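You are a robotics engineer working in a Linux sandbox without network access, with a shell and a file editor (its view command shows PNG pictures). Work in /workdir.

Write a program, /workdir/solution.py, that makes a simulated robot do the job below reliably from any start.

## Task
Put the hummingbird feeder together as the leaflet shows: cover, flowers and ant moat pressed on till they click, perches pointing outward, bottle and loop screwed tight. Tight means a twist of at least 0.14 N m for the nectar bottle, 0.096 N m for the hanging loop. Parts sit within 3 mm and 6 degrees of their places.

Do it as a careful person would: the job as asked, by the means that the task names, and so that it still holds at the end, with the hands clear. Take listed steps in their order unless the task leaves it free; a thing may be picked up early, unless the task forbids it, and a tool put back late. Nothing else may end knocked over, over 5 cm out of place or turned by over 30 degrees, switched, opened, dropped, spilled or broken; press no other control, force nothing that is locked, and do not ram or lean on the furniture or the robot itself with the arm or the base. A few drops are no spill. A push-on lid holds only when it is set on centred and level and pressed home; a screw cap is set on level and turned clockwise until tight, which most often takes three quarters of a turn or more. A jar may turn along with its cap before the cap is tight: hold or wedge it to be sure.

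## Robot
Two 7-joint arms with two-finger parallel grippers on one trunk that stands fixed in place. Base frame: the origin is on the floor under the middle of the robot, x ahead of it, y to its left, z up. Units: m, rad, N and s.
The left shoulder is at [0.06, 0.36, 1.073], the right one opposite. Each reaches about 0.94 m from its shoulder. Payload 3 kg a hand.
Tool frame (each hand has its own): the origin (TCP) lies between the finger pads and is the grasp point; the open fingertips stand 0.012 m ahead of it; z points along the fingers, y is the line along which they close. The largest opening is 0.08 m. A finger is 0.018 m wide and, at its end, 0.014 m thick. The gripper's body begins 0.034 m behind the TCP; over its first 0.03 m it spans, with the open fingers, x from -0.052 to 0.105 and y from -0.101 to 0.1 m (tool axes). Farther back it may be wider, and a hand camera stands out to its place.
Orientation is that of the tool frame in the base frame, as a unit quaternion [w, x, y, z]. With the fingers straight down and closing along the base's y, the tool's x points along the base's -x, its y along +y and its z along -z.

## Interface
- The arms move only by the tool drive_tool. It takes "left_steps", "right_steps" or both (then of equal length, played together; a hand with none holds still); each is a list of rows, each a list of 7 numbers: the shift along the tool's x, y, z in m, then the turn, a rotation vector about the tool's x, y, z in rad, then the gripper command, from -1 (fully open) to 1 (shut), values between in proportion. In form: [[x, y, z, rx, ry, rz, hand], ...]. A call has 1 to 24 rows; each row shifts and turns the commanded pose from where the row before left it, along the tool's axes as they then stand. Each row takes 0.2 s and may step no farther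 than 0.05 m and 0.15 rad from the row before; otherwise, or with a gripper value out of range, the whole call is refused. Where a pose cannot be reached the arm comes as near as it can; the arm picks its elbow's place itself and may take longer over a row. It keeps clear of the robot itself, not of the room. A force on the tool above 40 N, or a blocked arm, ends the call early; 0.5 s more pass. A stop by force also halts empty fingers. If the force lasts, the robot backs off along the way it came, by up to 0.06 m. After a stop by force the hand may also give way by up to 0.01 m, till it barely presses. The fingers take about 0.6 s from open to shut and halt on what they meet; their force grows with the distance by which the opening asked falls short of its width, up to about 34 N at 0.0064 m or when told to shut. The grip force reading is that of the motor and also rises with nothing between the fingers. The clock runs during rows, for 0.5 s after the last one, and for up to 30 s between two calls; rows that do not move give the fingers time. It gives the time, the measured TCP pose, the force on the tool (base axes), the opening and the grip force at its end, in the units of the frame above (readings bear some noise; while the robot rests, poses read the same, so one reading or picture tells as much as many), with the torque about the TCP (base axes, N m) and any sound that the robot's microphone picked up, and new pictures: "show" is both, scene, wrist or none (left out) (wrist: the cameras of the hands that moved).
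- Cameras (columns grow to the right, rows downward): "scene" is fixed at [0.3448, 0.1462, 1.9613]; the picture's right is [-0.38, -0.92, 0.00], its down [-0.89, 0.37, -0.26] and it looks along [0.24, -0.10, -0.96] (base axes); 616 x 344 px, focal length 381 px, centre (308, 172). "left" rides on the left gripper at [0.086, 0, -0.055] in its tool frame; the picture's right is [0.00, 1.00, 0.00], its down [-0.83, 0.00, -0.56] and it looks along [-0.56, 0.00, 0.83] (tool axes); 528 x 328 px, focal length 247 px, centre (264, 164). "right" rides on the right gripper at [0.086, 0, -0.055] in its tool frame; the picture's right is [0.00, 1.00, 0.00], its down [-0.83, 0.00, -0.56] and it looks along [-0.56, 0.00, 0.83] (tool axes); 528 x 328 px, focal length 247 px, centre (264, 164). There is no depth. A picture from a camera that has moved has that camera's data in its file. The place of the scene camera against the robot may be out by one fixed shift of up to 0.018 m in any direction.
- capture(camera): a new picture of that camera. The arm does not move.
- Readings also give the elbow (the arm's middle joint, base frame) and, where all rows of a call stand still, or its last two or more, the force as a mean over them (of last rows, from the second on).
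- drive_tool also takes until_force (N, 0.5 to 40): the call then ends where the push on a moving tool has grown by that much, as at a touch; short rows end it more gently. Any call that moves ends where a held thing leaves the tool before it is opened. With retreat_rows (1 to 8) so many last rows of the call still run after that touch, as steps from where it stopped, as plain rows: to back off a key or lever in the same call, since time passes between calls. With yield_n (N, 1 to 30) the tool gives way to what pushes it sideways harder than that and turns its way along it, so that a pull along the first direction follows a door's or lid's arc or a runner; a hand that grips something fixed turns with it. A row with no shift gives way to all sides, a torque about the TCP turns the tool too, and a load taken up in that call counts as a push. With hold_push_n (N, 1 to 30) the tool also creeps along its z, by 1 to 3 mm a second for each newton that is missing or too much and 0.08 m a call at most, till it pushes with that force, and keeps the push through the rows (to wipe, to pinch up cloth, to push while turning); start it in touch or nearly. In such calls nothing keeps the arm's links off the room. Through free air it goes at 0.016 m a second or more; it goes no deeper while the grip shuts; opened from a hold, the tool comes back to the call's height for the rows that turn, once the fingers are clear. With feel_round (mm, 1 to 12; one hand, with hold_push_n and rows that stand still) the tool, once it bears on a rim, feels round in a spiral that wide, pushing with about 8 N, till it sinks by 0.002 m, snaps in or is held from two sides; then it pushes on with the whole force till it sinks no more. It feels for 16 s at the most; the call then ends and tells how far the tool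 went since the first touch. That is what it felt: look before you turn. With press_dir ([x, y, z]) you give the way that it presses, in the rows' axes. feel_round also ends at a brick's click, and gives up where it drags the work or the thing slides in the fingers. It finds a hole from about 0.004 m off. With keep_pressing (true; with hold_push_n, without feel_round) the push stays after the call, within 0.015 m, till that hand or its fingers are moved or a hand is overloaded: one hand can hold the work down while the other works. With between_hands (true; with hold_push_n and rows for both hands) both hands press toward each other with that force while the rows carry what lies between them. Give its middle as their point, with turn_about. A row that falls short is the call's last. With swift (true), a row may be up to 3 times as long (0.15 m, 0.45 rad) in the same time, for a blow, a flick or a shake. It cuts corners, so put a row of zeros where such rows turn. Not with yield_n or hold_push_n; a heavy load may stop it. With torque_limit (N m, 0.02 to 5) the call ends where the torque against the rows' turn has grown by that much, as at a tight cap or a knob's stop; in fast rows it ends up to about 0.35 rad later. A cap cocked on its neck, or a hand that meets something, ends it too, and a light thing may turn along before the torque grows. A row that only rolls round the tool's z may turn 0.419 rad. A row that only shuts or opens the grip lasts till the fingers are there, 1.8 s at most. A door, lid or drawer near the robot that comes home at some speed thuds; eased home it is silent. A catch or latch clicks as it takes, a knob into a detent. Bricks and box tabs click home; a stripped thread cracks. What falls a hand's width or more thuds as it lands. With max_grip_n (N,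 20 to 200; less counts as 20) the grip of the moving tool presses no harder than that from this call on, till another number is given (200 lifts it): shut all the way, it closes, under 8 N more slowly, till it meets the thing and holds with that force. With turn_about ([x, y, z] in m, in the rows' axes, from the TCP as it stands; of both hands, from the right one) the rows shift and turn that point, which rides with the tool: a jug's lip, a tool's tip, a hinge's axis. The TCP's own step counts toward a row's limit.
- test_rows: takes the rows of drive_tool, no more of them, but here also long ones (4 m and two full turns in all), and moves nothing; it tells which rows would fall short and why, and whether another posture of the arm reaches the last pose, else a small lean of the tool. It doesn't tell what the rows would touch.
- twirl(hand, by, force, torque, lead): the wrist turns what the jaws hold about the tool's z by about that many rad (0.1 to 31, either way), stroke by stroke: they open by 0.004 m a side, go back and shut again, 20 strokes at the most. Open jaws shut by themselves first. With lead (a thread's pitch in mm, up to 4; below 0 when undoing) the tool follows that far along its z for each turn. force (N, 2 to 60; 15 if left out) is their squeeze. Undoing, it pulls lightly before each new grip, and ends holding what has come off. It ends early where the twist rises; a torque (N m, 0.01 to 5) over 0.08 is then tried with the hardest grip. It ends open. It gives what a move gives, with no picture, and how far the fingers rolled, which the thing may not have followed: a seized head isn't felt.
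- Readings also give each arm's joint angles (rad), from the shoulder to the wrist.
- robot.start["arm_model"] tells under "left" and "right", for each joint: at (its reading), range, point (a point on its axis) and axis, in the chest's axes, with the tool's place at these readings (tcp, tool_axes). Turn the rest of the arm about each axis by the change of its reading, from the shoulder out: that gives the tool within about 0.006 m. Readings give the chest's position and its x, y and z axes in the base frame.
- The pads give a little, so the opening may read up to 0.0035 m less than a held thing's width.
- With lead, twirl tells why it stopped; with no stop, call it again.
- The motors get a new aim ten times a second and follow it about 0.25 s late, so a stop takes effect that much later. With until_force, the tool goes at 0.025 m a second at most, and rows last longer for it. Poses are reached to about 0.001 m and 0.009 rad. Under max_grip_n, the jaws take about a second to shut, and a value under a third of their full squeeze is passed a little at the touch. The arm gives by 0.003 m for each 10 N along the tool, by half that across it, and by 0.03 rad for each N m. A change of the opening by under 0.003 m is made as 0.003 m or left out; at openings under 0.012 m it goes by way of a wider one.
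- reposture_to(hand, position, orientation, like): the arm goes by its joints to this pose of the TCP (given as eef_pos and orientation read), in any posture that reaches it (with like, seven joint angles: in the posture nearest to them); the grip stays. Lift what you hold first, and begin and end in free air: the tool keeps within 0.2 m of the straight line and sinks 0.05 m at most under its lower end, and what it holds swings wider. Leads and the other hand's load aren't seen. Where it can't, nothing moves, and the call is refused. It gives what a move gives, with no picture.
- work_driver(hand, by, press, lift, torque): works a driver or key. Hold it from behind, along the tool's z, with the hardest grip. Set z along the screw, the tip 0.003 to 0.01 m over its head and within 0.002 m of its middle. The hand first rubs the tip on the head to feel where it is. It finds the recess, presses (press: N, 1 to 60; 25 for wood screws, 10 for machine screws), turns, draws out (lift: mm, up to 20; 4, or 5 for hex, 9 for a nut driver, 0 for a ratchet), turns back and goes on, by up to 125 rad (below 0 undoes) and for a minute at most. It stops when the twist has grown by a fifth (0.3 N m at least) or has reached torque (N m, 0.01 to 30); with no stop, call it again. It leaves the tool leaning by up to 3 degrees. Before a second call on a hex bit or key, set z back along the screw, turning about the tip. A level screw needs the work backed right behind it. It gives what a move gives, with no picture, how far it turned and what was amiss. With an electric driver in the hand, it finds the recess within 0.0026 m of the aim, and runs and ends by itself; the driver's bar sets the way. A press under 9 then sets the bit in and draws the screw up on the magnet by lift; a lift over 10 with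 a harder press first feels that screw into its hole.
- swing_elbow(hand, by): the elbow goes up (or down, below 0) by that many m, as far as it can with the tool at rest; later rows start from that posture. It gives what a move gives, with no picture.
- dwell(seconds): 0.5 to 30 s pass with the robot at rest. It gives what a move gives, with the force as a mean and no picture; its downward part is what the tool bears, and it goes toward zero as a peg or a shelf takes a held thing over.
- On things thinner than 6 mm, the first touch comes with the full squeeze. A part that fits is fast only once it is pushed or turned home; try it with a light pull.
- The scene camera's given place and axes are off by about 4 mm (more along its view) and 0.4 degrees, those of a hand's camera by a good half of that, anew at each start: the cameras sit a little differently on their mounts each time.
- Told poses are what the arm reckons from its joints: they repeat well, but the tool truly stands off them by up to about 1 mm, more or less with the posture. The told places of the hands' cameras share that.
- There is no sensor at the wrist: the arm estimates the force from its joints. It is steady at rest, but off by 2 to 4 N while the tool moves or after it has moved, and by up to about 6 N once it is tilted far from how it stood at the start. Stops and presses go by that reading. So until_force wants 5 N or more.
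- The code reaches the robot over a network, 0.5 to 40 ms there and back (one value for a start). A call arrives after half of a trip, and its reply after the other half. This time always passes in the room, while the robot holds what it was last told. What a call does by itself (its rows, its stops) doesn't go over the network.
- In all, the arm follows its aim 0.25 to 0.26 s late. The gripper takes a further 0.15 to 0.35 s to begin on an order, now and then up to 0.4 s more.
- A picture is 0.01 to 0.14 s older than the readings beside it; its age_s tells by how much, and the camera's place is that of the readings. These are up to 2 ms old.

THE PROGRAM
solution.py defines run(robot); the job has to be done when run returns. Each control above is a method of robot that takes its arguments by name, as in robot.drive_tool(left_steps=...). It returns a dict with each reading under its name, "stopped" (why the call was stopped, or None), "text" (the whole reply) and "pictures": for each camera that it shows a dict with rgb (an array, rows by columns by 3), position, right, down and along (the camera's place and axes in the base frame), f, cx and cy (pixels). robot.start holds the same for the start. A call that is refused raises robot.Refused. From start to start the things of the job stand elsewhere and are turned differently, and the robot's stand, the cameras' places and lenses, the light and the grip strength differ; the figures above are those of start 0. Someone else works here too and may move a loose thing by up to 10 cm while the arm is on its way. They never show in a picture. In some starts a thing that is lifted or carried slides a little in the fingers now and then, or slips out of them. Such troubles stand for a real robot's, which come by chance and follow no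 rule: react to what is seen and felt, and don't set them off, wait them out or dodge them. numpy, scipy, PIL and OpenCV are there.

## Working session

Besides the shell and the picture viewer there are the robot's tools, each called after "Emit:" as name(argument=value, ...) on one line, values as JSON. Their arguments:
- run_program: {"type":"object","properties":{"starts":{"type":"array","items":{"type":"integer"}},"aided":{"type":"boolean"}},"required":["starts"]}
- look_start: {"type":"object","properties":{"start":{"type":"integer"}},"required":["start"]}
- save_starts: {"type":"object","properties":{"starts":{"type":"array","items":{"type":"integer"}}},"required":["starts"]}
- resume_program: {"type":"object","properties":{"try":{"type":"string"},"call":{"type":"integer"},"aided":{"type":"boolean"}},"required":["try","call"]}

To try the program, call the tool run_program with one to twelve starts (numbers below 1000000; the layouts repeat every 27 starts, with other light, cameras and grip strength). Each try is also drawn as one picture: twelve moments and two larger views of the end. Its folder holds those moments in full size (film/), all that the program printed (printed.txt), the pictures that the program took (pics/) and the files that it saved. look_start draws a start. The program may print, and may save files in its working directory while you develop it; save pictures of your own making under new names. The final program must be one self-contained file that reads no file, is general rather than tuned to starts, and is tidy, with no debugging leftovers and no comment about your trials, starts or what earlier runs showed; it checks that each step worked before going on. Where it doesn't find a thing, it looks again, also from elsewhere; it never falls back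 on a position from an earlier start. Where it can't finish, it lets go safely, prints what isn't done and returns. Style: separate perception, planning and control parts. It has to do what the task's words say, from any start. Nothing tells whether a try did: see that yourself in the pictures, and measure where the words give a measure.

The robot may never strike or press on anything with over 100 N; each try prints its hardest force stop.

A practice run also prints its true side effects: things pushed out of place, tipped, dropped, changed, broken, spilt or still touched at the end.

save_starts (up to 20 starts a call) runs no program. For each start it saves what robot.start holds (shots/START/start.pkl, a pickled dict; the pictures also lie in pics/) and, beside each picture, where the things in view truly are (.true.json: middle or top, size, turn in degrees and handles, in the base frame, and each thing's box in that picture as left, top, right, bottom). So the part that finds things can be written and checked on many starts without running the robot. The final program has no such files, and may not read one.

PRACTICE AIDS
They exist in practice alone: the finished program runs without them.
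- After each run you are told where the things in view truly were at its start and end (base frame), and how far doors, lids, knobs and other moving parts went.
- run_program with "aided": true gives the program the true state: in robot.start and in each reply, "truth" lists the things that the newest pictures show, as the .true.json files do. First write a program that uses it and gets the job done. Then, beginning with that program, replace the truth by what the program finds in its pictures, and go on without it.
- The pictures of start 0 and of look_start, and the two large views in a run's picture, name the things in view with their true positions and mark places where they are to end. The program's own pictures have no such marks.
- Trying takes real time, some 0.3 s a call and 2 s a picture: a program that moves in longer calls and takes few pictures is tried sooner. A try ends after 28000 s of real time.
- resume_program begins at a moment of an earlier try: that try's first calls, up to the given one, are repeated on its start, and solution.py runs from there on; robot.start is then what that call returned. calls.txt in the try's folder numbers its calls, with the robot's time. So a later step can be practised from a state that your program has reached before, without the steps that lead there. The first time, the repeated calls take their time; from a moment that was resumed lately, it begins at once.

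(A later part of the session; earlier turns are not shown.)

```bash
cd /workdir/dev; sed -n 1,300p src/30_planning.py
```

```text
# ======================================================================================
# Planning
# ======================================================================================

def tool_pose(point, facing, pitch=0, roll=0):
    """The tool pointing down with its camera toward an azimuth; a pitch raises the camera's side."""
    return frame(point) @ turn(Z, facing) @ turn(X, roll) @ turn(Y, -pitch) @ turn(X, 180)


def backed(pose, distance):
    return pose @ frame(-distance * Z)


# ---------------------------------------------------------------- what an arm reaches

Posture = namedtuple("Posture", "stretch bend twist outward wrist elbow")


class Reach:
    """The geometry of an arm that holds its elbow up."""

    UPPER_ARM, FOREARM, WRIST_OFFSET, HAND = 0.3266, 0.3928, 0.088, 0.207
    FOREARM_DIP = math.radians(12.1)
    STRETCH = 0.712         # the most from the shoulder to the wrist
    CROSSING = 0.18         # how far a hand goes over to the other arm's side

    def __init__(self, start, side):
        model = start["arm_model"][side]
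        self.side, self.sign = side, 1 if side == "left" else -1
        self.shoulder = np.add(start["chest position"], model["point"][0])
        way = -np.sign(np.dot(model["axis"][6], model["tool_axes"][2]))
        self.rolls = np.sort(way * np.degrees(model["range"][6])) + (12, -12)
        self.shunned = []   # poses at which something went wrong

    def posture(self, tip, pointing):
        flange = tip - self.HAND * pointing
        forearm = unit((flange - self.shoulder) * (1, 1, 0))
        for _ in range(4):
            outward = unit(forearm - (forearm @ pointing) * pointing)
            wrist = flange - self.WRIST_OFFSET * outward
            span = wrist - self.shoulder
            stretch = math.hypot(*span)
            cosine = (self.FOREARM ** 2 + stretch ** 2 - self.UPPER_ARM ** 2) / (2 * self.FOREARM * stretch)
            pitch = math.asin(span[2] / stretch) - math.acos(min(cosine, 1))
            heading = polar(1, azimuth(span))
            forearm = heading * math.cos(pitch - self.FOREARM_DIP) + Z * math.sin(pitch - self.FOREARM_DIP)
        elbow = wrist - self.FOREARM * (heading * math.cos(pitch) + Z * math.sin(pitch))
        twist = angle_between(pointing - (pointing @ forearm) * forearm, forearm * forearm[2] - Z)
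        steady = angle_between(outward, forearm - (forearm @ pointing) * pointing) < 8
        return Posture(stretch, angle_between(forearm, pointing) * steady, twist, outward, wrist, elbow)

    def roll(self, pose, posture=None):
        """The wrist's roll, anticlockwise seen from behind the tool and 0 with the camera toward the arm."""
        outward = (posture or self.posture(pose[:3, 3], pose[:3, 2])).outward
        roll = math.degrees(math.atan2(-outward @ pose[:3, 1], -outward @ pose[:3, 0]))
        return self.rolls.mean() + wrapped(roll - self.rolls.mean())

    def strain(self, pose, posture=None):
        """A cost that grows toward the arm's limits and is infinite beyond them."""
        posture = posture or self.posture(pose[:3, 3], pose[:3, 2])
        roll = self.roll(pose, posture)
        spare_roll = min(roll - self.rolls[0], self.rolls[1] - roll)
        crossing = -self.sign * min(pose[1, 3], posture.wrist[1], key=lambda y: self.sign * y)
        if not (0.25 < posture.stretch < self.STRETCH and posture.bend > 12 and posture.twist < 125
                and spare_roll > 0 and crossing < self.CROSSING):
            return math.inf
        return (30 * max(posture.stretch - 0.685, 0) + 0.03 * max(20 - spare_roll, 0) + 0.03 * max(30 - posture.bend, 0)
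                + 0.02 * max(posture.twist - 85, 0) + 3 * max(crossing - 0.05, 0)
                + sum(2 for other in self.shunned if within(pose, other, 0.02, 8)))

    def drawn_in(self, pose, height, radius):
        """The pose at no less than a height, moved toward the shoulder till it is within a radius and within reach."""
        pose = raised(pose, max(height - pose[2, 3], 0))
        inward = unit((self.shoulder - pose[:3, 3]) * (1, 1, 0))
        pose = shifted(pose, inward * max(apart(pose[:3, 3], self.shoulder) - radius, 0))
        for _ in range(3):
            excess = self.posture(pose[:3, 3], pose[:3, 2]).stretch - self.STRETCH + 0.006
            pose = shifted(pose, inward * max(excess, 0))
        return pose

    def between(self, start, goal):
        """Poses from one to another, swinging about the shoulder and rolling within the wrist's range."""
        ends = []
        for pose in (start, goal):
            heading = azimuth(pose[:3, 3] - self.shoulder)
            ends.append([heading, apart(pose[:3, 3], self.shoulder), pose[2, 3], self.roll(pose),
                         *pose[:3, 2] @ turn(Z, heading)[:3, :3]])
        swing, _, _, roll = np.subtract(ends[1], ends[0])[:4]
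        sweep = math.hypot(max(abs(swing + roll), abs(roll)), angle_between(start[:3, 2], goal[:3, 2]))
        count = math.ceil(max(np.linalg.norm(goal[:3, 3] - start[:3, 3]) / 0.042, sweep / 7.8, 1))
        path = []
        for heading, radius, height, roll, *pointing in np.linspace(*ends, count + 1)[1:-1]:
            tip = self.shoulder * (1, 1, 0) + polar(radius, heading) + height * Z
            pointing = unit(turn(Z, heading)[:3, :3] @ pointing)
            camera_side = turn(pointing, -roll)[:3, :3] @ -self.posture(tip, pointing).outward
            path.append(frame(tip, np.c_[camera_side, np.cross(pointing, camera_side), pointing]))
        return path + [goal]

    def station(self, ahead, inward, up):
        """A pose with the fingers down and the camera looking ahead, given from the shoulder."""
        return tool_pose(self.shoulder + (ahead, -self.sign * inward, up), 180)


# ---------------------------------------------------------------- what is in the way

def box_distances(points, boxes):
    """The distance of each point from each box."""
    outside = np.abs(points - boxes.mean(axis=2)[:, None]) - np.ptp(boxes, axis=2)[:, None] / 2
    return np.sqrt((np.maximum(outside, 0) ** 2).sum(axis=2))


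def box_bounds(pose, boxes):
    """The lowest and the highest coordinates of each box that rides with a pose."""
    middles, halves = moved(pose, boxes.mean(axis=2)), np.ptp(boxes, axis=2) / 2 @ np.abs(pose[:3, :3]).T
    return middles - halves, middles + halves


class Obstacles:
    """The top, the walls, the leaflet and some parts. Gaps are what is left beyond a safe margin."""

    RIGHT_ROOM, LEFT_ROOM = 0.15, 0.45      # beyond the ends of the top

    def __init__(self, top, parts):
        clouds = [top.leaflet_cloud, *(part.cloud for part in parts)]
        self.top, self.points = top, np.vstack(clouds)
        self.margins = np.where(np.arange(len(self.points)) < len(clouds[0]), 0.003, 0.001)
        self.holes = [(part.position, radius) for part in parts for kind, lid, radius in ((BASE, COVER, 0.07), (COVER, BOTTLE, 0.04))
                      if part.kind is kind and not any(other.kind is lid and apart(other.position, part.position) < 0.01
                                                       for other in parts)]
        self.tall = self.points[self.points[:, 2] > top.height + 0.06]

    def gaps(self, pose, posture, boxes):
        """The gaps of a hand made of boxes: to the things and walls, and to the top."""
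        margins = np.where(np.arange(len(boxes)) < 4, 0.0005, 0.003)
        local = (self.points - pose[:3, 3]) @ pose[:3, :3]
        near = ((local > boxes[..., 0].min(axis=0) - 0.03) & (local < boxes[..., 1].max(axis=0) + 0.03)).all(axis=1)
        gap = (box_distances(local[near], boxes) - self.margins[near] - margins[:, None]).min(initial=0.03)

        low, high = box_bounds(inverse(self.top.pose) @ pose, boxes)
        low, high = (low - margins[:, None]).min(axis=0), (high + margins[:, None]).max(axis=0)
        gap = min(gap, self.top.size[0] + Top.WALL_GAP - 0.002 - high[0], low[1] + self.RIGHT_ROOM,
                  self.top.size[1] + self.LEFT_ROOM - high[1])

        axle = 0.07 * np.cross(pose[:3, 2], posture.outward)
        for a, b, radius in ((posture.wrist - axle, posture.wrist + axle, 0.065), (posture.wrist, posture.elbow, 0.08)):
            along = np.clip((self.tall - a) @ (b - a) / ((b - a) @ (b - a)), 0, 1)
            gap = min(gap, np.linalg.norm(self.tall - a - along[:, None] * (b - a), axis=1).min() - radius)
        return gap, low[2]

    def cost(self, reach, poses, opening):
        """The cost of the worst of some poses of a hand; infinite if one is out of reach or touches something."""
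        postures, strain, tightness = [], 0, 0
        for pose in poses:
            postures.append(reach.posture(pose[:3, 3], pose[:3, 2]))
            strain = max(strain, reach.strain(pose, postures[-1]))
            if strain == math.inf:
                return strain
        boxes = gripper_boxes(opening)
        for pose, posture in zip(poses, postures):
            gap, floor_gap = self.gaps(pose, posture, boxes)
            if min(gap, floor_gap) < 0:
                return math.inf
            tightness = max(tightness, 200 * (0.007 - gap))
        return strain + tightness

    def detours(self, start, goal):
        """The corners of ways that bend round the hole next to the goal, the shorter first."""
        ways = []
        for centre, radius in (hole for hole in self.holes if apart(hole[0], goal[:3, 3]) < hole[1] + 0.04):
            first, last = (azimuth(end[:3, 3] - centre) for end in (start, goal))
            aside = math.degrees(math.acos(min((radius + 0.02) / max(apart(centre, start[:3, 3]), 1e-6), 1)))
            for way in (1, -1):
                angles = last - way * np.arange((way * (last - first)) % 360 - aside, 10, -25)
                ways.append([frame(centre * (X + Y) + polar(radius + 0.02, angle) + goal[2, 3] * Z, goal[:3, :3])
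                             for angle in angles])
        return sorted(ways, key=len)

    def route(self, reach, start, goal, boxes, laden=False):
        """A way between two poses, as low as will do; for a laden hand over the top and not over open holes."""
        def gap(pose):
            return min(self.gaps(pose, reach.posture(pose[:3, 3], pose[:3, 2]), boxes))

        def passable(pose, room):
            distances = [np.linalg.norm(pose[:3, 3] - end[:3, 3]) for end in (start, goal)]
            needed = min(room, *(end_gap + 5 * room * distance for end_gap, distance in zip(end_gaps, distances)))
            return (min(distances) < 0.04 or reach.strain(pose) < math.inf) and gap(pose) > needed - 0.002

        def safety(point):
            """0 off the top, 1 over a hole, 2 elsewhere."""
            return (self.top.inset(point) > least_inset) * (2 - any(
                apart(point, centre) < radius < min(apart(end[:3, 3], centre) for end in (start, goal))
                for centre, radius in self.holes))

        end_gaps = gap(start), gap(goal)
        least_inset = min(0.035, *(self.top.inset(end[:3, 3]) - 0.005 for end in (start, goal)))
        level = max(start[2, 3], goal[2, 3])
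        ways = [[]] + [[reach.drawn_in(end, level + rise, radius) for end in (start, goal)] for radius, rise in sorted(
            itertools.product((1, 0.75, 0.67, 0.6, 0.5), (0, 0.03, 0.07, 0.12, 0.18, 0.25)), key=lambda way: way[1] - 0.25 * way[0])]
        ways += self.detours(start, goal) * laden
        for room, care in [(0.02, 2), (0.01, 2), (0.02, 1), (0.01, 1)] * laden + [(0.02, 0), (0.002, 0)]:
            for corners in ways:
                path = []
                for a, b in itertools.pairwise([start, *corners, goal]):
                    if not np.allclose(a, b, atol=1e-4):
                        path += reach.between(a, b) + [b]       # a pose that comes twice keeps the corner from being cut
                if all(safety(pose[:3, 3]) >= care for pose in path) and all(passable(pose, room) for pose in path):
                    return path[:-1]
        raise Trouble("there is no clear way for the arm")


# ---------------------------------------------------------------- grasps

# The tool's pose is in the part's frame. Only grasps that fit are used to put a part into the feeder.
Grasp = namedtuple("Grasp", "pose opening width cost fits")

# Where a part is gripped as it lies: the point between the pads, the azimuths of the camera, the width there,
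# and the least height of the fingertips. A low point is held by the pads' lower corner, so far off their middle.
Hold = namedtuple("Hold", "point facings width tip_height rolls fitting_pitches cost corner",
                  defaults=[(0,), (), 0, 0])
PITCHES, SLIGHT_PITCHES = (0, 10, -10, 20, -20, 30, -27, 38, -33, 46, 54), (0, 10, -10, 20, -20)
ROUND_ROLLS = (0, 15, -15, 28, -28, 38, -38)
HOLDS = {
    BASE: [Hold(polar(0.0608, angle) + 0.0245 * Z, (angle - 90, angle + 90), 0.0025, 0.0155, (0,), PITCHES)
           for angle in range(0, 360, 15) if 25 < angle % 90 < 65],
    PERCH: [Hold((0.001, 0, 0.012), (0,), 0.0138, 0.0025, (0, 14, -14), SLIGHT_PITCHES),
            Hold((0.001, 0, 0.012), (180,), 0.0138, 0.0025, (0, 14, -14), SLIGHT_PITCHES, cost=0.3),
            Hold((0, 0, 0.013), (90, 270), 0.0138, 0.0062, (0, 12, -12), cost=1, corner=0.004),
            Hold((0, 0, 0.012), (16, 32, 148, 164, 196, 212, 328, 344), 0.018, 0.0062, cost=2.5, corner=0.004),
            Hold((0, 0, 0.013), (58, 74, 106, 122, 238, 254, 286, 302), 0.018, 0.0062, cost=3, corner=0.004)],
    COVER: [Hold(0.021 * Z, range(45, 360, 90), 0.0489, 0.014, (0,), SLIGHT_PITCHES)],
    FLOWER: [Hold(0.0132 * Z, range(18, 360, 36), 0.0258, 0.0035, (0,), SLIGHT_PITCHES)],
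    BOTTLE: [Hold((0.024, 0, 0.0277), (0,), 0.0546, 0.003, ROUND_ROLLS, (-27, -20, -10)),
             Hold((0.024, 0, 0.0277), (180,), 0.0546, 0.003, ROUND_ROLLS, cost=0.5),
             Hold((0, 0, 0.0277), (0, 180), 0.0546, 0.003, ROUND_ROLLS),
             Hold((-0.019, 0, 0.0277), (0, 180), 0.0546, 0.003, ROUND_ROLLS, cost=0.4),
             Hold((-0.048, 0, 0.0277), (0, 180), 0.042, 0.003, ROUND_ROLLS, cost=1)],
    MOAT: [Hold(0.02 * Z, range(0, 360, 20), 0.0513, 0.006, (0,), SLIGHT_PITCHES)],
    LOOP: [Hold((-0.0124, 0, 0.0117), (0,), 0.0196, 0.0018, (0,), (-20,)),
           Hold((-0.0130, 0, 0.0125), (180,), 0.0196, 0.0018),
           Hold((0.0062, 0, 0.0064), (0, 180), 0.0276, 0.0014, cost=1, corner=0.003),
           Hold((-0.0125, 0, 0.013), (14, 28, 152, 166, 194, 208, 332, 346), 0.025, 0.007, cost=2, corner=0.005)]}

# Where the open fingers can close on both ends of a fitted perch's bar, to turn it on its peg.
BAR_HOLDS = [Hold((0.0265, 0, 0.0025), (0, 180), 0.036, -0.003, (0, 12, -12)),
             Hold((0.0265, 0, 0.0025), (20, 160, 200, 340), 0.0341, -0.003, (0, 12, -12), cost=1)]

# Where a part can be pinched however it lies: the point between the pads, the line across them and the width.
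PINCHES = {
    BASE: [(polar(0.0608, angle) + 0.02 * Z, polar(1, angle), 0.0025) for angle in range(45, 360, 90)],
    PERCH: [(0.009 * Z, Y, 0.0138), (0.012 * Z, X, 0.0138), (0.0084 * Z, Z, 0.0166),
            (0.0265 * X + 0.0025 * Z, Y, 0.036), (0.0155 * X + 0.0025 * Z, Y, 0.0045)],
    COVER: [(0.021 * Z, polar(1, angle), 0.0489) for angle in range(0, 180, 15)],
    FLOWER: [(0.007 * Z, Z, 0.0141)] + [(height * Z, polar(1, angle), width) for angle in range(18, 180, 36)
                                        for height, width in ((0.0132, 0.0258), (0.005, 0.0176))],
    BOTTLE: [(height * Z, polar(1, angle), 0.0556) for angle in range(0, 180, 20) for height in (0.045, 0.08)],
    MOAT: [(0.018 * Z, polar(1, angle), 0.0513) for angle in range(0, 180, 20)],
    LOOP: [(0.005 * Z, polar(1, angle), 0.0196) for angle in range(0, 180, 30)] + [
        (RING_HEIGHT * Z, X, 0.028), ((RING_HEIGHT + 0.008) * Z, Y, 0.0052), (0.0197 * Z, Z, 0.0393)]}


def deepest(pose, opening, tip_height, cloud, width=None):
    """A tool's pose drawn back till it clears the ground and a part on it; None if that leaves nothing to hold.

    With a width, the fingers must also be free to close on that width.
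    """
    boxes = gripper_boxes(opening)
    lows = box_bounds(pose, boxes)[0][:, 2]
    least = max(max(tip_height - lows[:2].min(), 0.0045 - lows[2:].min()) / -pose[2, 2], -0.002)
    for back in np.arange(least, 0.0105, 0.002):
        local = moved(inverse(backed(pose, back)), cloud)
        if box_distances(local, boxes[4:7]).min() >= 0.002 and (width is None or min(
                box_distances(local, fingers[:4]).min() for fingers in (boxes, gripper_boxes(width + 0.003))) > 0):
            return backed(pose, back)
    return None


def grasps_at(kind, holds):
    """The grasps of a part that lies as it should, the cheapest first."""
    found, cloud = [], moved(kind.rest, kind.cloud)
    for hold in holds:
        for facing, pitch, roll in itertools.product(hold.facings, PITCHES, hold.rolls):
            opening = hold.width + (0.011 if roll else 0.015)
            pose = tool_pose(hold.point, facing, pitch, roll) @ frame(hold.corner * np.sign(pitch) * X)
            if (pose := deepest(pose, opening, hold.tip_height, cloud)) is not None:
                fits = pitch in hold.fitting_pitches and abs(roll) <= 15 * (kind is BOTTLE)
                cost = hold.cost + 0.03 * abs(pitch + 20 * (fits and kind in (BOTTLE, LOOP))) + 0.05 * abs(roll)
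                found.append(Grasp(inverse(kind.rest) @ pose, opening, hold.width, cost, fits))
    return sorted(found, key=lambda grasp: grasp.cost)


@cache
def grasps(kind):
    return grasps_at(kind, HOLDS[kind])


def pinches(part):
    """The grasps of a part that lies any way up, or where the usual ones do not get at it; the cheapest first."""
    grounded = Part(part.kind, raised(part.pose, -moved(part.pose, part.kind.points)[:, 2].min()))
    found, cloud = [], grounded.cloud
    for (point, line, width), way, pitch, offset, back in itertools.product(
```

```bash
cd /workdir/dev; sed -n 300,600p src/30_planning.py
```

```text
    for (point, line, width), way, pitch, offset, back in itertools.product(
            PINCHES[part.kind], (1, -1), PITCHES, (0, 0.005, -0.005), (0, 0.006)):
        across, opening = way * part.pose[:3, :3] @ line, width + 0.011
        roll = angle_between(across, Z) - 90
        pose = tool_pose(moved(grounded.pose, point), azimuth(across) + 90, pitch, roll) @ frame((offset, 0, -back))
        if abs(roll) < 40 and (pose := deepest(pose, opening, 0.0012, cloud, width)) is not None:
            shift = moved(inverse(pose) @ grounded.pose, point)     # of the point from the middle of the pads
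            if shift[2] < 0.0105:
                cost = 0.015 * abs(pitch) + 0.04 * abs(roll) + 100 * np.linalg.norm(shift) + (width < 0.006)
                found.append(Grasp(inverse(grounded.pose) @ pose, opening, width, cost, False))
    return sorted(found, key=lambda grasp: grasp.cost)


def touches(part):
    """The ways to set the lowest point of the shut fingertips down on a part, as grasps; the cheapest first."""
    found, cloud, boxes, crests = [], part.cloud, gripper_boxes(SHUT), []
    for point in sorted(cloud, key=lambda point: apart(point, part.middle) - 2 * point[2]):
        level = cloud[np.abs(cloud[:, 2] - point[2]) < 0.002]
        for _ in range(3):      # to the middle of the plateau that the point is on
            plateau = level[np.linalg.norm((level - point)[:, :2], axis=1) < 0.0101]
            point = np.append(plateau[:, :2].mean(axis=0), plateau[:, 2].max())
        if len(crests) < 5 and all(apart(point, crest) > 0.005 for crest in crests):
            crests.append(point)
    for point, facing, pitch, roll in itertools.product(crests, range(0, 360, 15), PITCHES, (0, 15, -15, 30, -30)):
        pose = tool_pose(point, facing, pitch, roll)
        pose = pose @ frame((*np.sign(pose[2, :2].round(3)) * (0.009, 0.014), -0.012))
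        if box_distances(moved(inverse(raised(pose, 0.002)), cloud), boxes).min() > 0:
            cost = 0.02 * abs(pitch) + 0.04 * abs(roll) + 80 * apart(point, part.middle)
            found.append(Grasp(inverse(part.pose) @ pose, SHUT, 0, cost, False))
    return sorted(found, key=lambda grasp: grasp.cost)


# The grip from above for screwing: the height of the TCP over the part's origin, the opening and the width.
TopGrip = namedtuple("TopGrip", "height opening width")
TOP_GRIPS = {BOTTLE: TopGrip(0.090, 0.075, 0.0546), LOOP: TopGrip(RING_HEIGHT + 0.003, 0.045, 0.006)}


# ---------------------------------------------------------------- what to move where

Move = namedtuple("Move", "cost part reach grasp goal seated")


class Planner:
    STANDOFF = 0.075        # back along the tool, where a part is looked at before it is picked
    HOVER = 0.055           # over a place, where it is looked at before a part is put there
    SITE_RADIUS = 0.112     # that the feeder needs, with its perches
    SITE_REACH = 0.745      # from a shoulder, within which the arm can do every step

    def __init__(self, scene, reaches):
        self.scene, self.reaches = scene, reaches

    def obstacles(self, *leaving_out):
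        return Obstacles(self.scene.top, self.scene.others(*leaving_out))

    def serving(self, site):
        return [reach for reach in self.reaches if apart(site, reach.shoulder) < self.SITE_REACH
                and reach.sign * site[1] > TAB_RADIUS + 0.01 - Reach.CROSSING]

    def crowding(self, site, margin):
        return [part for part in self.scene.loose if part.kind is not BASE and np.linalg.norm(
            (part.cloud[::5] - site)[:, :2], axis=1).min() < self.SITE_RADIUS + margin]

    def choose_site(self):
        """The place for the feeder that asks for the fewest parts to be moved aside or passed between the arms."""
        top = self.scene.top

        def cost(site):
            reaches, crowding = self.serving(site), self.crowding(site, 0.01)
            passed = [part for part in self.scene.loose if part not in crowding and not any(
                apart(part.middle, reach.shoulder) < 0.85 and reach.sign * part.middle[1] > -Reach.CROSSING
                for reach in reaches)]
            return (len(crowding) + len(passed) + 20 * max(0.135 - top.leaflet_gap(site), 0)
                    + 20 * max(0.11 - top.inset(site), 0)
                    + sum(15 * max(apart(site, reach.shoulder) - 0.69, 0) for reach in reaches) / len(reaches))

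        sites = top.grid(0.01)
        sites = sites[(top.inset(sites) > 0.086) & (top.leaflet_gap(sites) > self.SITE_RADIUS)]
        tried = []
        for site in sorted((site for site in sites if self.serving(site)), key=cost):
            if len(tried) < 12 and all(apart(site, other) > 0.035 for other in tried):
                tried.append(site)
                if self.works_out(site):
                    return site
        if not tried:
            raise Trouble("there is no room for the feeder within reach")
        return tried[0]

    def works_out(self, site):
        """Plays the whole job through in thought."""
        scene = Scene(self.scene.top)
        scene.site, scene.loose = site, [Part(part.kind, part.pose) for part in self.scene.loose]
        planner, spare_moves = Planner(scene, self.reaches), 14
        try:
            for kind in KINDS:
                while scene.lying(kind) and spare_moves:
                    move = planner.next_move(kind)
                    if move.seated:
                        move.part.pose = move.goal
                        scene.count_in(move.part)
                    else:
                        move.part.pose = move.part.kind.laid(move.goal, scene.top.height)
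                        spare_moves -= 1
        except Trouble:
            return False
        return not scene.loose

    def pick_cost(self, obstacles, reach, pose, grasp):
        tool = pose @ grasp.pose
        poses = [tool, raised(tool, 0.02), *(backed(tool, distance) for distance in (0.015, 0.04, self.STANDOFF))]
        return obstacles.cost(reach, poses, grasp.opening)

    def place_cost(self, obstacles, reach, pose, grasp):
        tool = pose @ grasp.pose
        poses = [tool, raised(tool, self.HOVER), raised(tool, 0.02), backed(tool, 0.02), backed(tool, 0.05)]
        return obstacles.cost(reach, poses, grasp.opening)

    def picks(self, part, obstacles, choice, most):
        """The cheapest ways for each arm to pick a part: cost, arm, grasp."""
        picks = []
        for reach in self.reaches:
            costs = ((grasp.cost + self.pick_cost(obstacles, reach, part.pose, grasp), reach, grasp) for grasp in choice)
            picks += itertools.islice((pick for pick in costs if pick[0] < math.inf), most)
        return sorted(picks, key=lambda pick: pick[0])

    def best_move(self, part, obstacles, picks, goals, seated):
        best = Move(math.inf, part, None, None, None, seated)
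        for cost, reach, grasp in picks:
            for goal in goals if cost + 0.15 < best.cost else ():
                total = cost + self.place_cost(obstacles, reach, goal, grasp)
                if total < best.cost:
                    best = Move(total, part, reach, grasp, goal, seated)
        return best

    def seating(self, part):
        """The best way to take a part straight to a seat."""
        obstacles = self.obstacles(part)
        picks = self.picks(part, obstacles, [grasp for grasp in grasps(part.kind) if grasp.fits], 14)
        return self.best_move(part, obstacles, picks, self.scene.free_seats(part.kind), True)

    def free_spots(self, part, spare=0):
        """Places where a part can lie with some room to spare, the roomiest and handiest first."""
        scene, top, radius = self.scene, self.scene.top, part.kind.radius + spare
        spots = top.grid(0.015)
        rooms = [top.inset(spots) + 0.2 * radius, top.leaflet_gap(spots) - 0.012,
                 np.linalg.norm(spots - scene.site, axis=1) - self.SITE_RADIUS - 0.005]
        rooms += [KDTree(other.cloud[:, :2]).query(spots[:, :2])[0]
                  for other in scene.loose if other is not part]
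        room = np.min(rooms, axis=0) - radius
        far = np.min([np.linalg.norm((spots - reach.shoulder)[:, :2], axis=1)
                      for reach in self.serving(scene.site) or self.reaches], axis=0)
        costs = 40 * np.maximum(0.04 - room, 0) + 8 * np.maximum(far - 0.7, 0) + np.linalg.norm(spots - part.middle, axis=1)
        return [spots[k] for k in np.argsort(costs) if room[k] > 0.01]

    def takers(self, part, obstacles):
        """The arms and easy grasps that can bring a part to a free seat, as far as that can be told yet."""
        easy = [grasp for grasp in grasps(part.kind) if grasp.fits and grasp.cost < 0.7]
        if part.kind is BASE or not self.scene.fitted(JOINTS[part.kind].onto):
            return [(reach, grasp) for grasp in easy for reach in self.serving(self.scene.site) or self.reaches][:24]
        goals = self.scene.free_seats(part.kind)
        return list(itertools.islice(((reach, grasp) for grasp in easy for reach in self.reaches if any(
            self.place_cost(obstacles, reach, goal, grasp) < math.inf for goal in goals)), 24))

    def relocation(self, part, away_from=()):
        """The best way to lay a part where it is out of the way and easy to take to its seat."""
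        obstacles, kind = self.obstacles(part), part.kind
        picks, takers = self.picks(part, obstacles, grasps(kind), 6), self.takers(part, obstacles)
        best, tried = Move(math.inf, part, None, None, None, False), 0
        for spot in self.free_spots(part) if picks and takers else ():
            if any(apart(spot, other.middle) < kind.radius + 0.12 for other in away_from) or not any(
                    apart(spot, reach.shoulder) < 0.84 and reach.sign * spot[1] > -Reach.CROSSING for _, reach, _ in picks):
                continue
            for angle in range(0, 360, 30):
                goal = frame(spot) @ turn(Z, angle) @ kind.rest
                move = self.best_move(part, obstacles, picks, [goal], False)
                if move.cost + 0.1 < best.cost:
                    later = next((cost for reach, grasp in takers
                                  if (cost := self.pick_cost(obstacles, reach, goal, grasp)) < 1.5), math.inf)
                    best = min(best, move._replace(cost=move.cost + later), key=lambda move: move.cost)
            tried += 1
            if best.cost < picks[0][0] + 0.3 * tried or tried > 60:
                break
        return best

    def righting(self, part):
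        """The best way to pinch a part and let it go so that it topples to lie as it should, or nearer to that."""
        obstacles, kind, options = self.obstacles(part), part.kind, []
        releases = [tool_pose((0, 0, 0), 0, pitch, roll) for pitch in (*PITCHES, 62) for roll in (0, 12, -12)]
        for grasp in pinches(part):
            poses = np.array(releases) @ inverse(grasp.pose)
            pose = poses[(kind.lean(poses[:, 2, :3]) + [0.2 * angle_between(tool[:3, 2], -Z) for tool in releases]).argmin()]
            lowest = moved(pose, kind.points)[:, 2].min()
            drop = max(lowest - box_bounds(pose @ grasp.pose, gripper_boxes(grasp.opening))[0][:, 2].min() + 0.004, 0)
            options.append((grasp.cost + 0.03 * kind.lean(pose[2, :3]) + 100 * drop, grasp, raised(pose, drop - lowest)))
        outcomes = kind.lean(kind.toppled(np.array([pose[2, :3] for *_, pose in options]).reshape(-1, 3)))
        best, spots = Move(math.inf, part, None, None, None, False), self.free_spots(part, 0.015)
        for k in np.argsort([cost for cost, *_ in options] + 0.05 * outcomes):
            cost, grasp, pose = options[k]
            if cost + 0.05 * outcomes[k] + 0.7 > best.cost:
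                break
            for pick_cost, reach, _ in self.picks(part, obstacles, [grasp._replace(cost=cost + 0.05 * outcomes[k])], 1):
                near = [spot for spot in spots if apart(spot, reach.shoulder) < 0.78 and reach.sign * spot[1] > -0.12]
                goals = [frame(spot - moved(pose, kind.middle) * (X + Y)) @ turned(pose, angle, moved(pose, kind.middle))
                         for spot in near[:24:4] for angle in range(0, 360, 45)]
                best = min(best, self.best_move(part, obstacles, [(pick_cost, reach, grasp)], goals, False),
                           key=lambda move: move.cost)
        return best

    def dragging(self, part):
        """The best way to slide a part under the fingertips to where there is more room about it."""
        obstacles, top = self.obstacles(part), self.scene.top
        standing = KDTree(obstacles.points[obstacles.points[:, 2] > part.cloud[:, 2].min() + 0.004, :2])
        shifts = np.array([[polar(length, angle) for length in np.arange(0, 0.065, 0.01)] for angle in range(0, 360, 15)])
        places = part.middle + shifts
        far = np.min([np.linalg.norm((places - reach.shoulder)[..., :2], axis=2) for reach in self.reaches], axis=0)
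        room = np.minimum(np.minimum(standing.query(places[..., :2])[0], top.inset(places) + 0.02) - part.kind.radius, 0.05)
        gain = room - 0.5 * np.maximum(far - 0.76, 0)
        gain = (gain - gain[0, 0]) * np.logical_and.accumulate(room > room[0, 0] - 0.002, axis=1)
        picks = self.picks(part, obstacles, touches(part), 6) if gain.max() > 0.008 else []
        moves = [self.best_move(part, obstacles, picks, [shifted(part.pose, shifts.reshape(-1, 3)[k])], False)
                 for k in np.argsort(-gain, axis=None)[:12] if gain.flat[k] > 0.008]
        return next((move for move in moves if move.cost < math.inf), Move(math.inf, part, None, None, None, False))

    def moves(self, kind):
        """Moves toward seating a part of this kind, from the most direct on; some may be impossible."""
        loose = self.scene.loose
        hindering = sorted((part for part in loose if part.askew), key=lambda part: -part.middle[2]) or self.crowding(
            self.scene.site, -0.003 if self.scene.feeder else 0.004)
        parts = hindering or self.scene.lying(kind)
        if not hindering:
            yield min(map(self.seating, parts), key=lambda move: move.cost)
        yield from (self.righting(part) if part.askew else self.relocation(part) for part in parts)
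        for part in parts:
            choice = pinches(part) if part.askew else grasps(part.kind)
            for other in sorted(loose, key=lambda other: apart(other.middle, part.middle)):
                if other is not part and not other.askew and apart(other.middle, part.middle) < other.kind.radius + 0.14 \
                        and self.picks(part, self.obstacles(part, other), choice, 1):
                    yield self.relocation(other, away_from=[part])
            if not self.picks(part, self.obstacles(part), choice, 1):
                yield self.dragging(part)
                yield self.righting(part)

    def next_move(self, kind):
        for move in self.moves(kind):
            if move.cost < math.inf:
                return move
        raise Trouble(f"no arm can get the {kind.name} to its place")

    def allows(self, move):
        """Whether a planned move is still possible."""
        obstacles = self.obstacles(move.part)
        return (self.pick_cost(obstacles, move.reach, move.part.pose, move.grasp)
                + self.place_cost(obstacles, move.reach, move.goal, move.grasp)) < math.inf

    def leaves_room(self, part, reach, tool, opening):
        """Whether the hand that holds a part touches nothing at a pose."""
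        posture = reach.posture(tool[:3, 3], tool[:3, 2])
        return min(self.obstacles(part).gaps(tool, posture, gripper_boxes(opening))) > -0.003

    def viewpoints(self, reach, part):
        """Poses from which the camera sees a part from several sides, slants and distances."""
        obstacles, poses = self.obstacles(), []
        toward_arm = azimuth(reach.shoulder - part.position)
        for roll, pitch, distance in ((-80, 0, 0.17), (-80, -30, 0.2), (0, 0, 0.26), (0, 25, 0.17), (80, 25, 0.22),
                                      (80, -30, 0.17), (165, 0, 0.17), (165, -25, 0.22)):
            choice = (tool_pose(part.middle, toward_arm - reach.sign * roll + aside, pitch + lean)
                      @ frame(-CAMERA - (distance + further) * CAMERA_AIM) for aside, further, lean in itertools.product(
                          (0, 25, -25), (0, 0.05, 0.1), (0, 12, -12, 24)))
            poses += itertools.islice((pose for pose in choice if obstacles.cost(
                reach, [pose, raised(pose, -0.015)], FULL_OPENING) < 1), 1)
        return poses

    def nudging(self, perch):
        """The arm and the grasp, if there is one, by which a perch can be turned on its peg."""
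        picks = self.picks(perch, self.obstacles(perch), grasps_at(PERCH, BAR_HOLDS), 8)
        return picks[0][1:] if picks else (None, None)

    def screwing(self, part, preferred):
        """The arm and the tool's first pose for half a turn of a standing part."""
        obstacles, grip, best = self.obstacles(part), TOP_GRIPS[part.kind], (math.inf, None, None)
        facings = azimuth(part.pose[:3, 0]) + np.arange(0, 360, 180 if part.kind is LOOP else 20)
        for reach, facing in itertools.product(self.reaches, facings):
            tool = tool_pose(part.position + grip.height * Z, facing)
            stroke = [turned(tool, -angle) for angle in range(0, 181, 20)]
            cost = obstacles.cost(reach, stroke + [raised(tool, 0.035)], grip.opening) + (reach is not preferred)
            if cost < best[0] and reach.roll(stroke[-1]) < reach.roll(tool):
                best = cost, reach, tool
        if best[0] == math.inf:
            raise Trouble(f"no arm can turn the {part.kind.name}")
        return best[1:]
```

```bash
cd /workdir/dev; cat src/40_control.py
```

```text
# ======================================================================================
# Control
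# ======================================================================================

class Arm:
    """One arm with its gripper and its camera."""

    GIVE = 0.0003       # along the tool, for each newton
    STILL = [0.0] * 6

    def __init__(self, robot, side):
        self.robot, self.side, self.reach = robot, side, Reach(robot.start, side)
        self.reading = robot.start
        self.opening = FULL_OPENING     # as asked of the gripper
        self.clicked = False            # whether a click was heard since this was last cleared
        self.calibrated = False
        self.mount = np.eye(4)          # the camera's true pose in its told frame
        self.offset = np.zeros(3)       # from told positions to those of the scene

    @property
    def pose(self):
        w, *xyz = self.reading[f"{self.side}_orientation"]
        return frame(self.reading[f"{self.side}_eef_pos"] + self.offset, Rotation.from_quat([*xyz, w]).as_matrix())

    @property
    def width(self):
        return self.reading[f"{self.side}_width"]

    @property
    def bearing(self):
        """The upward force on the tool."""
        return self.reading[f"{self.side}_wrist_force"][2]

    def look(self, top=None):
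        picture = self.robot.capture(camera=self.side)["pictures"][self.side]
        axes = Rotation.from_matrix(np.c_[picture["right"], picture["down"], picture["along"]]).as_matrix()
        view = View(picture["rgb"], picture["f"], (picture["cx"], picture["cy"]),
                    frame(picture["position"] + self.offset, axes) @ self.mount,
                    [moved(self.pose, shape) for shape in finger_shapes(self.width)])
        if top:
            view.balance_on(top)
        return view

    def play(self, steps, openings=None, **options):
        """Runs steps of the tool, each with an opening of the fingers; tells why they were stopped, if they were."""
        rows = [[*map(float, step), float(np.clip(1 - 2 * opening / FULL_OPENING, -1, 1))]
                for step, opening in zip(steps, openings or itertools.repeat(self.opening))]
        for k in range(0, len(rows), 24):
            try:
                self.reading = self.robot.drive_tool(**{f"{self.side}_steps": rows[k:k + 24]}, **options)
            except self.robot.Refused as refusal:
                raise Trouble(f"a move was refused: {refusal}") from refusal
            self.clicked |= "snap" in self.reading["text"]
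            if stop := self.reading["stopped"]:
                if "left the tool" in stop:
                    raise Trouble(f"a part has slipped out of the {self.side} hand")
                return stop
        return None

    def steps(self, path, length=0.049):
        steps = []
        for start, goal in itertools.pairwise([self.pose, *path]):
            change = inverse(start) @ goal
            shift, spin = change[:3, 3], rotation_vector(change[:3, :3])
            count = math.ceil(max(np.linalg.norm(shift) / length, np.linalg.norm(spin) / 0.148, 1))
            steps += [[*shift @ rotation(spin * k / count) / count, *spin / count] for k in range(count)]
        return steps

    def follow(self, path, exact=False):
        """Goes through free air along poses, and corrects what is left at the last."""
        goal, tolerance = path[-1], (0.0003, 0.25) if exact else (0.003, 1.5)
        for _ in range(4):
            if stop := self.play(self.steps(path)):
                raise Trouble(f"the {self.side} arm was stopped: {stop}")
            path = [goal]
            if within(self.pose, goal, *tolerance):
                return
        if not within(self.pose, goal, 0.003, 1.5):
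            self.reach.shunned.append(goal)
            raise Trouble(f"the {self.side} arm falls short of its goal")

    def lift_elbow(self):
        """Brings the elbow back up if it has wandered aside."""
        pose = self.pose
        if np.linalg.norm(self.reach.posture(pose[:3, 3], pose[:3, 2]).elbow - self.reading[f"{self.side}_elbow"]) > 0.07:
            with contextlib.suppress(self.robot.Refused):
                self.reading = self.robot.swing_elbow(hand=self.side, by=0.3)

    def unwind(self):
        """Takes the arm back to its first posture if its shoulder has wound up."""
        first, now = (reading[f"{self.side}_joint angles"] for reading in (self.robot.start, self.reading))
        if abs(now[0] - first[0]) > 1.2:
            with contextlib.suppress(self.robot.Refused):
                self.reading = self.robot.reposture_to(
                    hand=self.side, position=list(self.reading[f"{self.side}_eef_pos"]),
                    orientation=list(self.reading[f"{self.side}_orientation"]), like=[*first[:6], now[6]])

    def feel(self, goal, force, length=0.0015):
        """Goes slowly toward a pose till the push has grown by a force; tells how far short of it the tool is."""
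        way = unit(goal[:3, 3] - self.pose[:3, 3])
        self.play(self.steps([goal], length), until_force=force)
        return (goal[:3, 3] - self.pose[:3, 3]) @ way

    def press(self, height, force):
        """Pushes straight down with a force, for the tool to end at a height; tells how far over it the tool is."""
        pose = self.pose
        self.feel(raised(pose, height - pose[2, 3] - self.GIVE * (force + 4)), force, 0.001)
        return self.pose[2, 3] - height

    def search(self):
        """Feels round in a spiral, pressing down, till a part that bears on a rim sinks in."""
        self.play([self.STILL] * 2, hold_push_n=10, feel_round=3, press_dir=(-self.pose[2, :3]).tolist())

    def slide(self, shift):
        """Moves sideways, pressing down."""
        steps = [self.STILL] * 3 + self.steps([shifted(self.pose, shift)], 0.004)
        self.play(steps, hold_push_n=8, press_dir=(-self.pose[2, :3]).tolist())

    def set_opening(self, opening):
        self.opening = opening
        self.play([self.STILL])

    def close(self, width, opening):
        """Closes the fingers in small steps, so that they meet a thing of some width gently, and on to an opening."""
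        openings = [*np.arange(self.opening - 0.0035, max(width - 0.005, opening + 0.003, 0.012), -0.0035), opening]
        self.opening = opening
        self.play([self.STILL] * len(openings), openings)

    def grip(self, width):
        """Shuts the fingers on a thing; tells whether it has about this width."""
        self.close(width, 0)
        return self.holds(width)

    def holds(self, width):
        return max(width - 0.007, 0.0008) < self.width < width + 0.003

    def screw(self, angle, press):
        """Turns clockwise about the tool's axis while pressing along it."""
        count = math.ceil(max(angle / 11, 4))
        turning = [[0, 0, 0, 0, 0, math.radians(angle) / count]] * count
        if stop := self.play([self.STILL] * 4 + turning, hold_push_n=press):
            raise Trouble(f"the {self.side} arm was stopped: {stop}")

    def unhand(self, opening, press):
        """Lets go after a pressing turn, and takes back what the press has wound up."""
        self.set_opening(opening)
        self.play([[0, 0, -2 * self.GIVE * press - 0.004, 0, 0, 0]])
```

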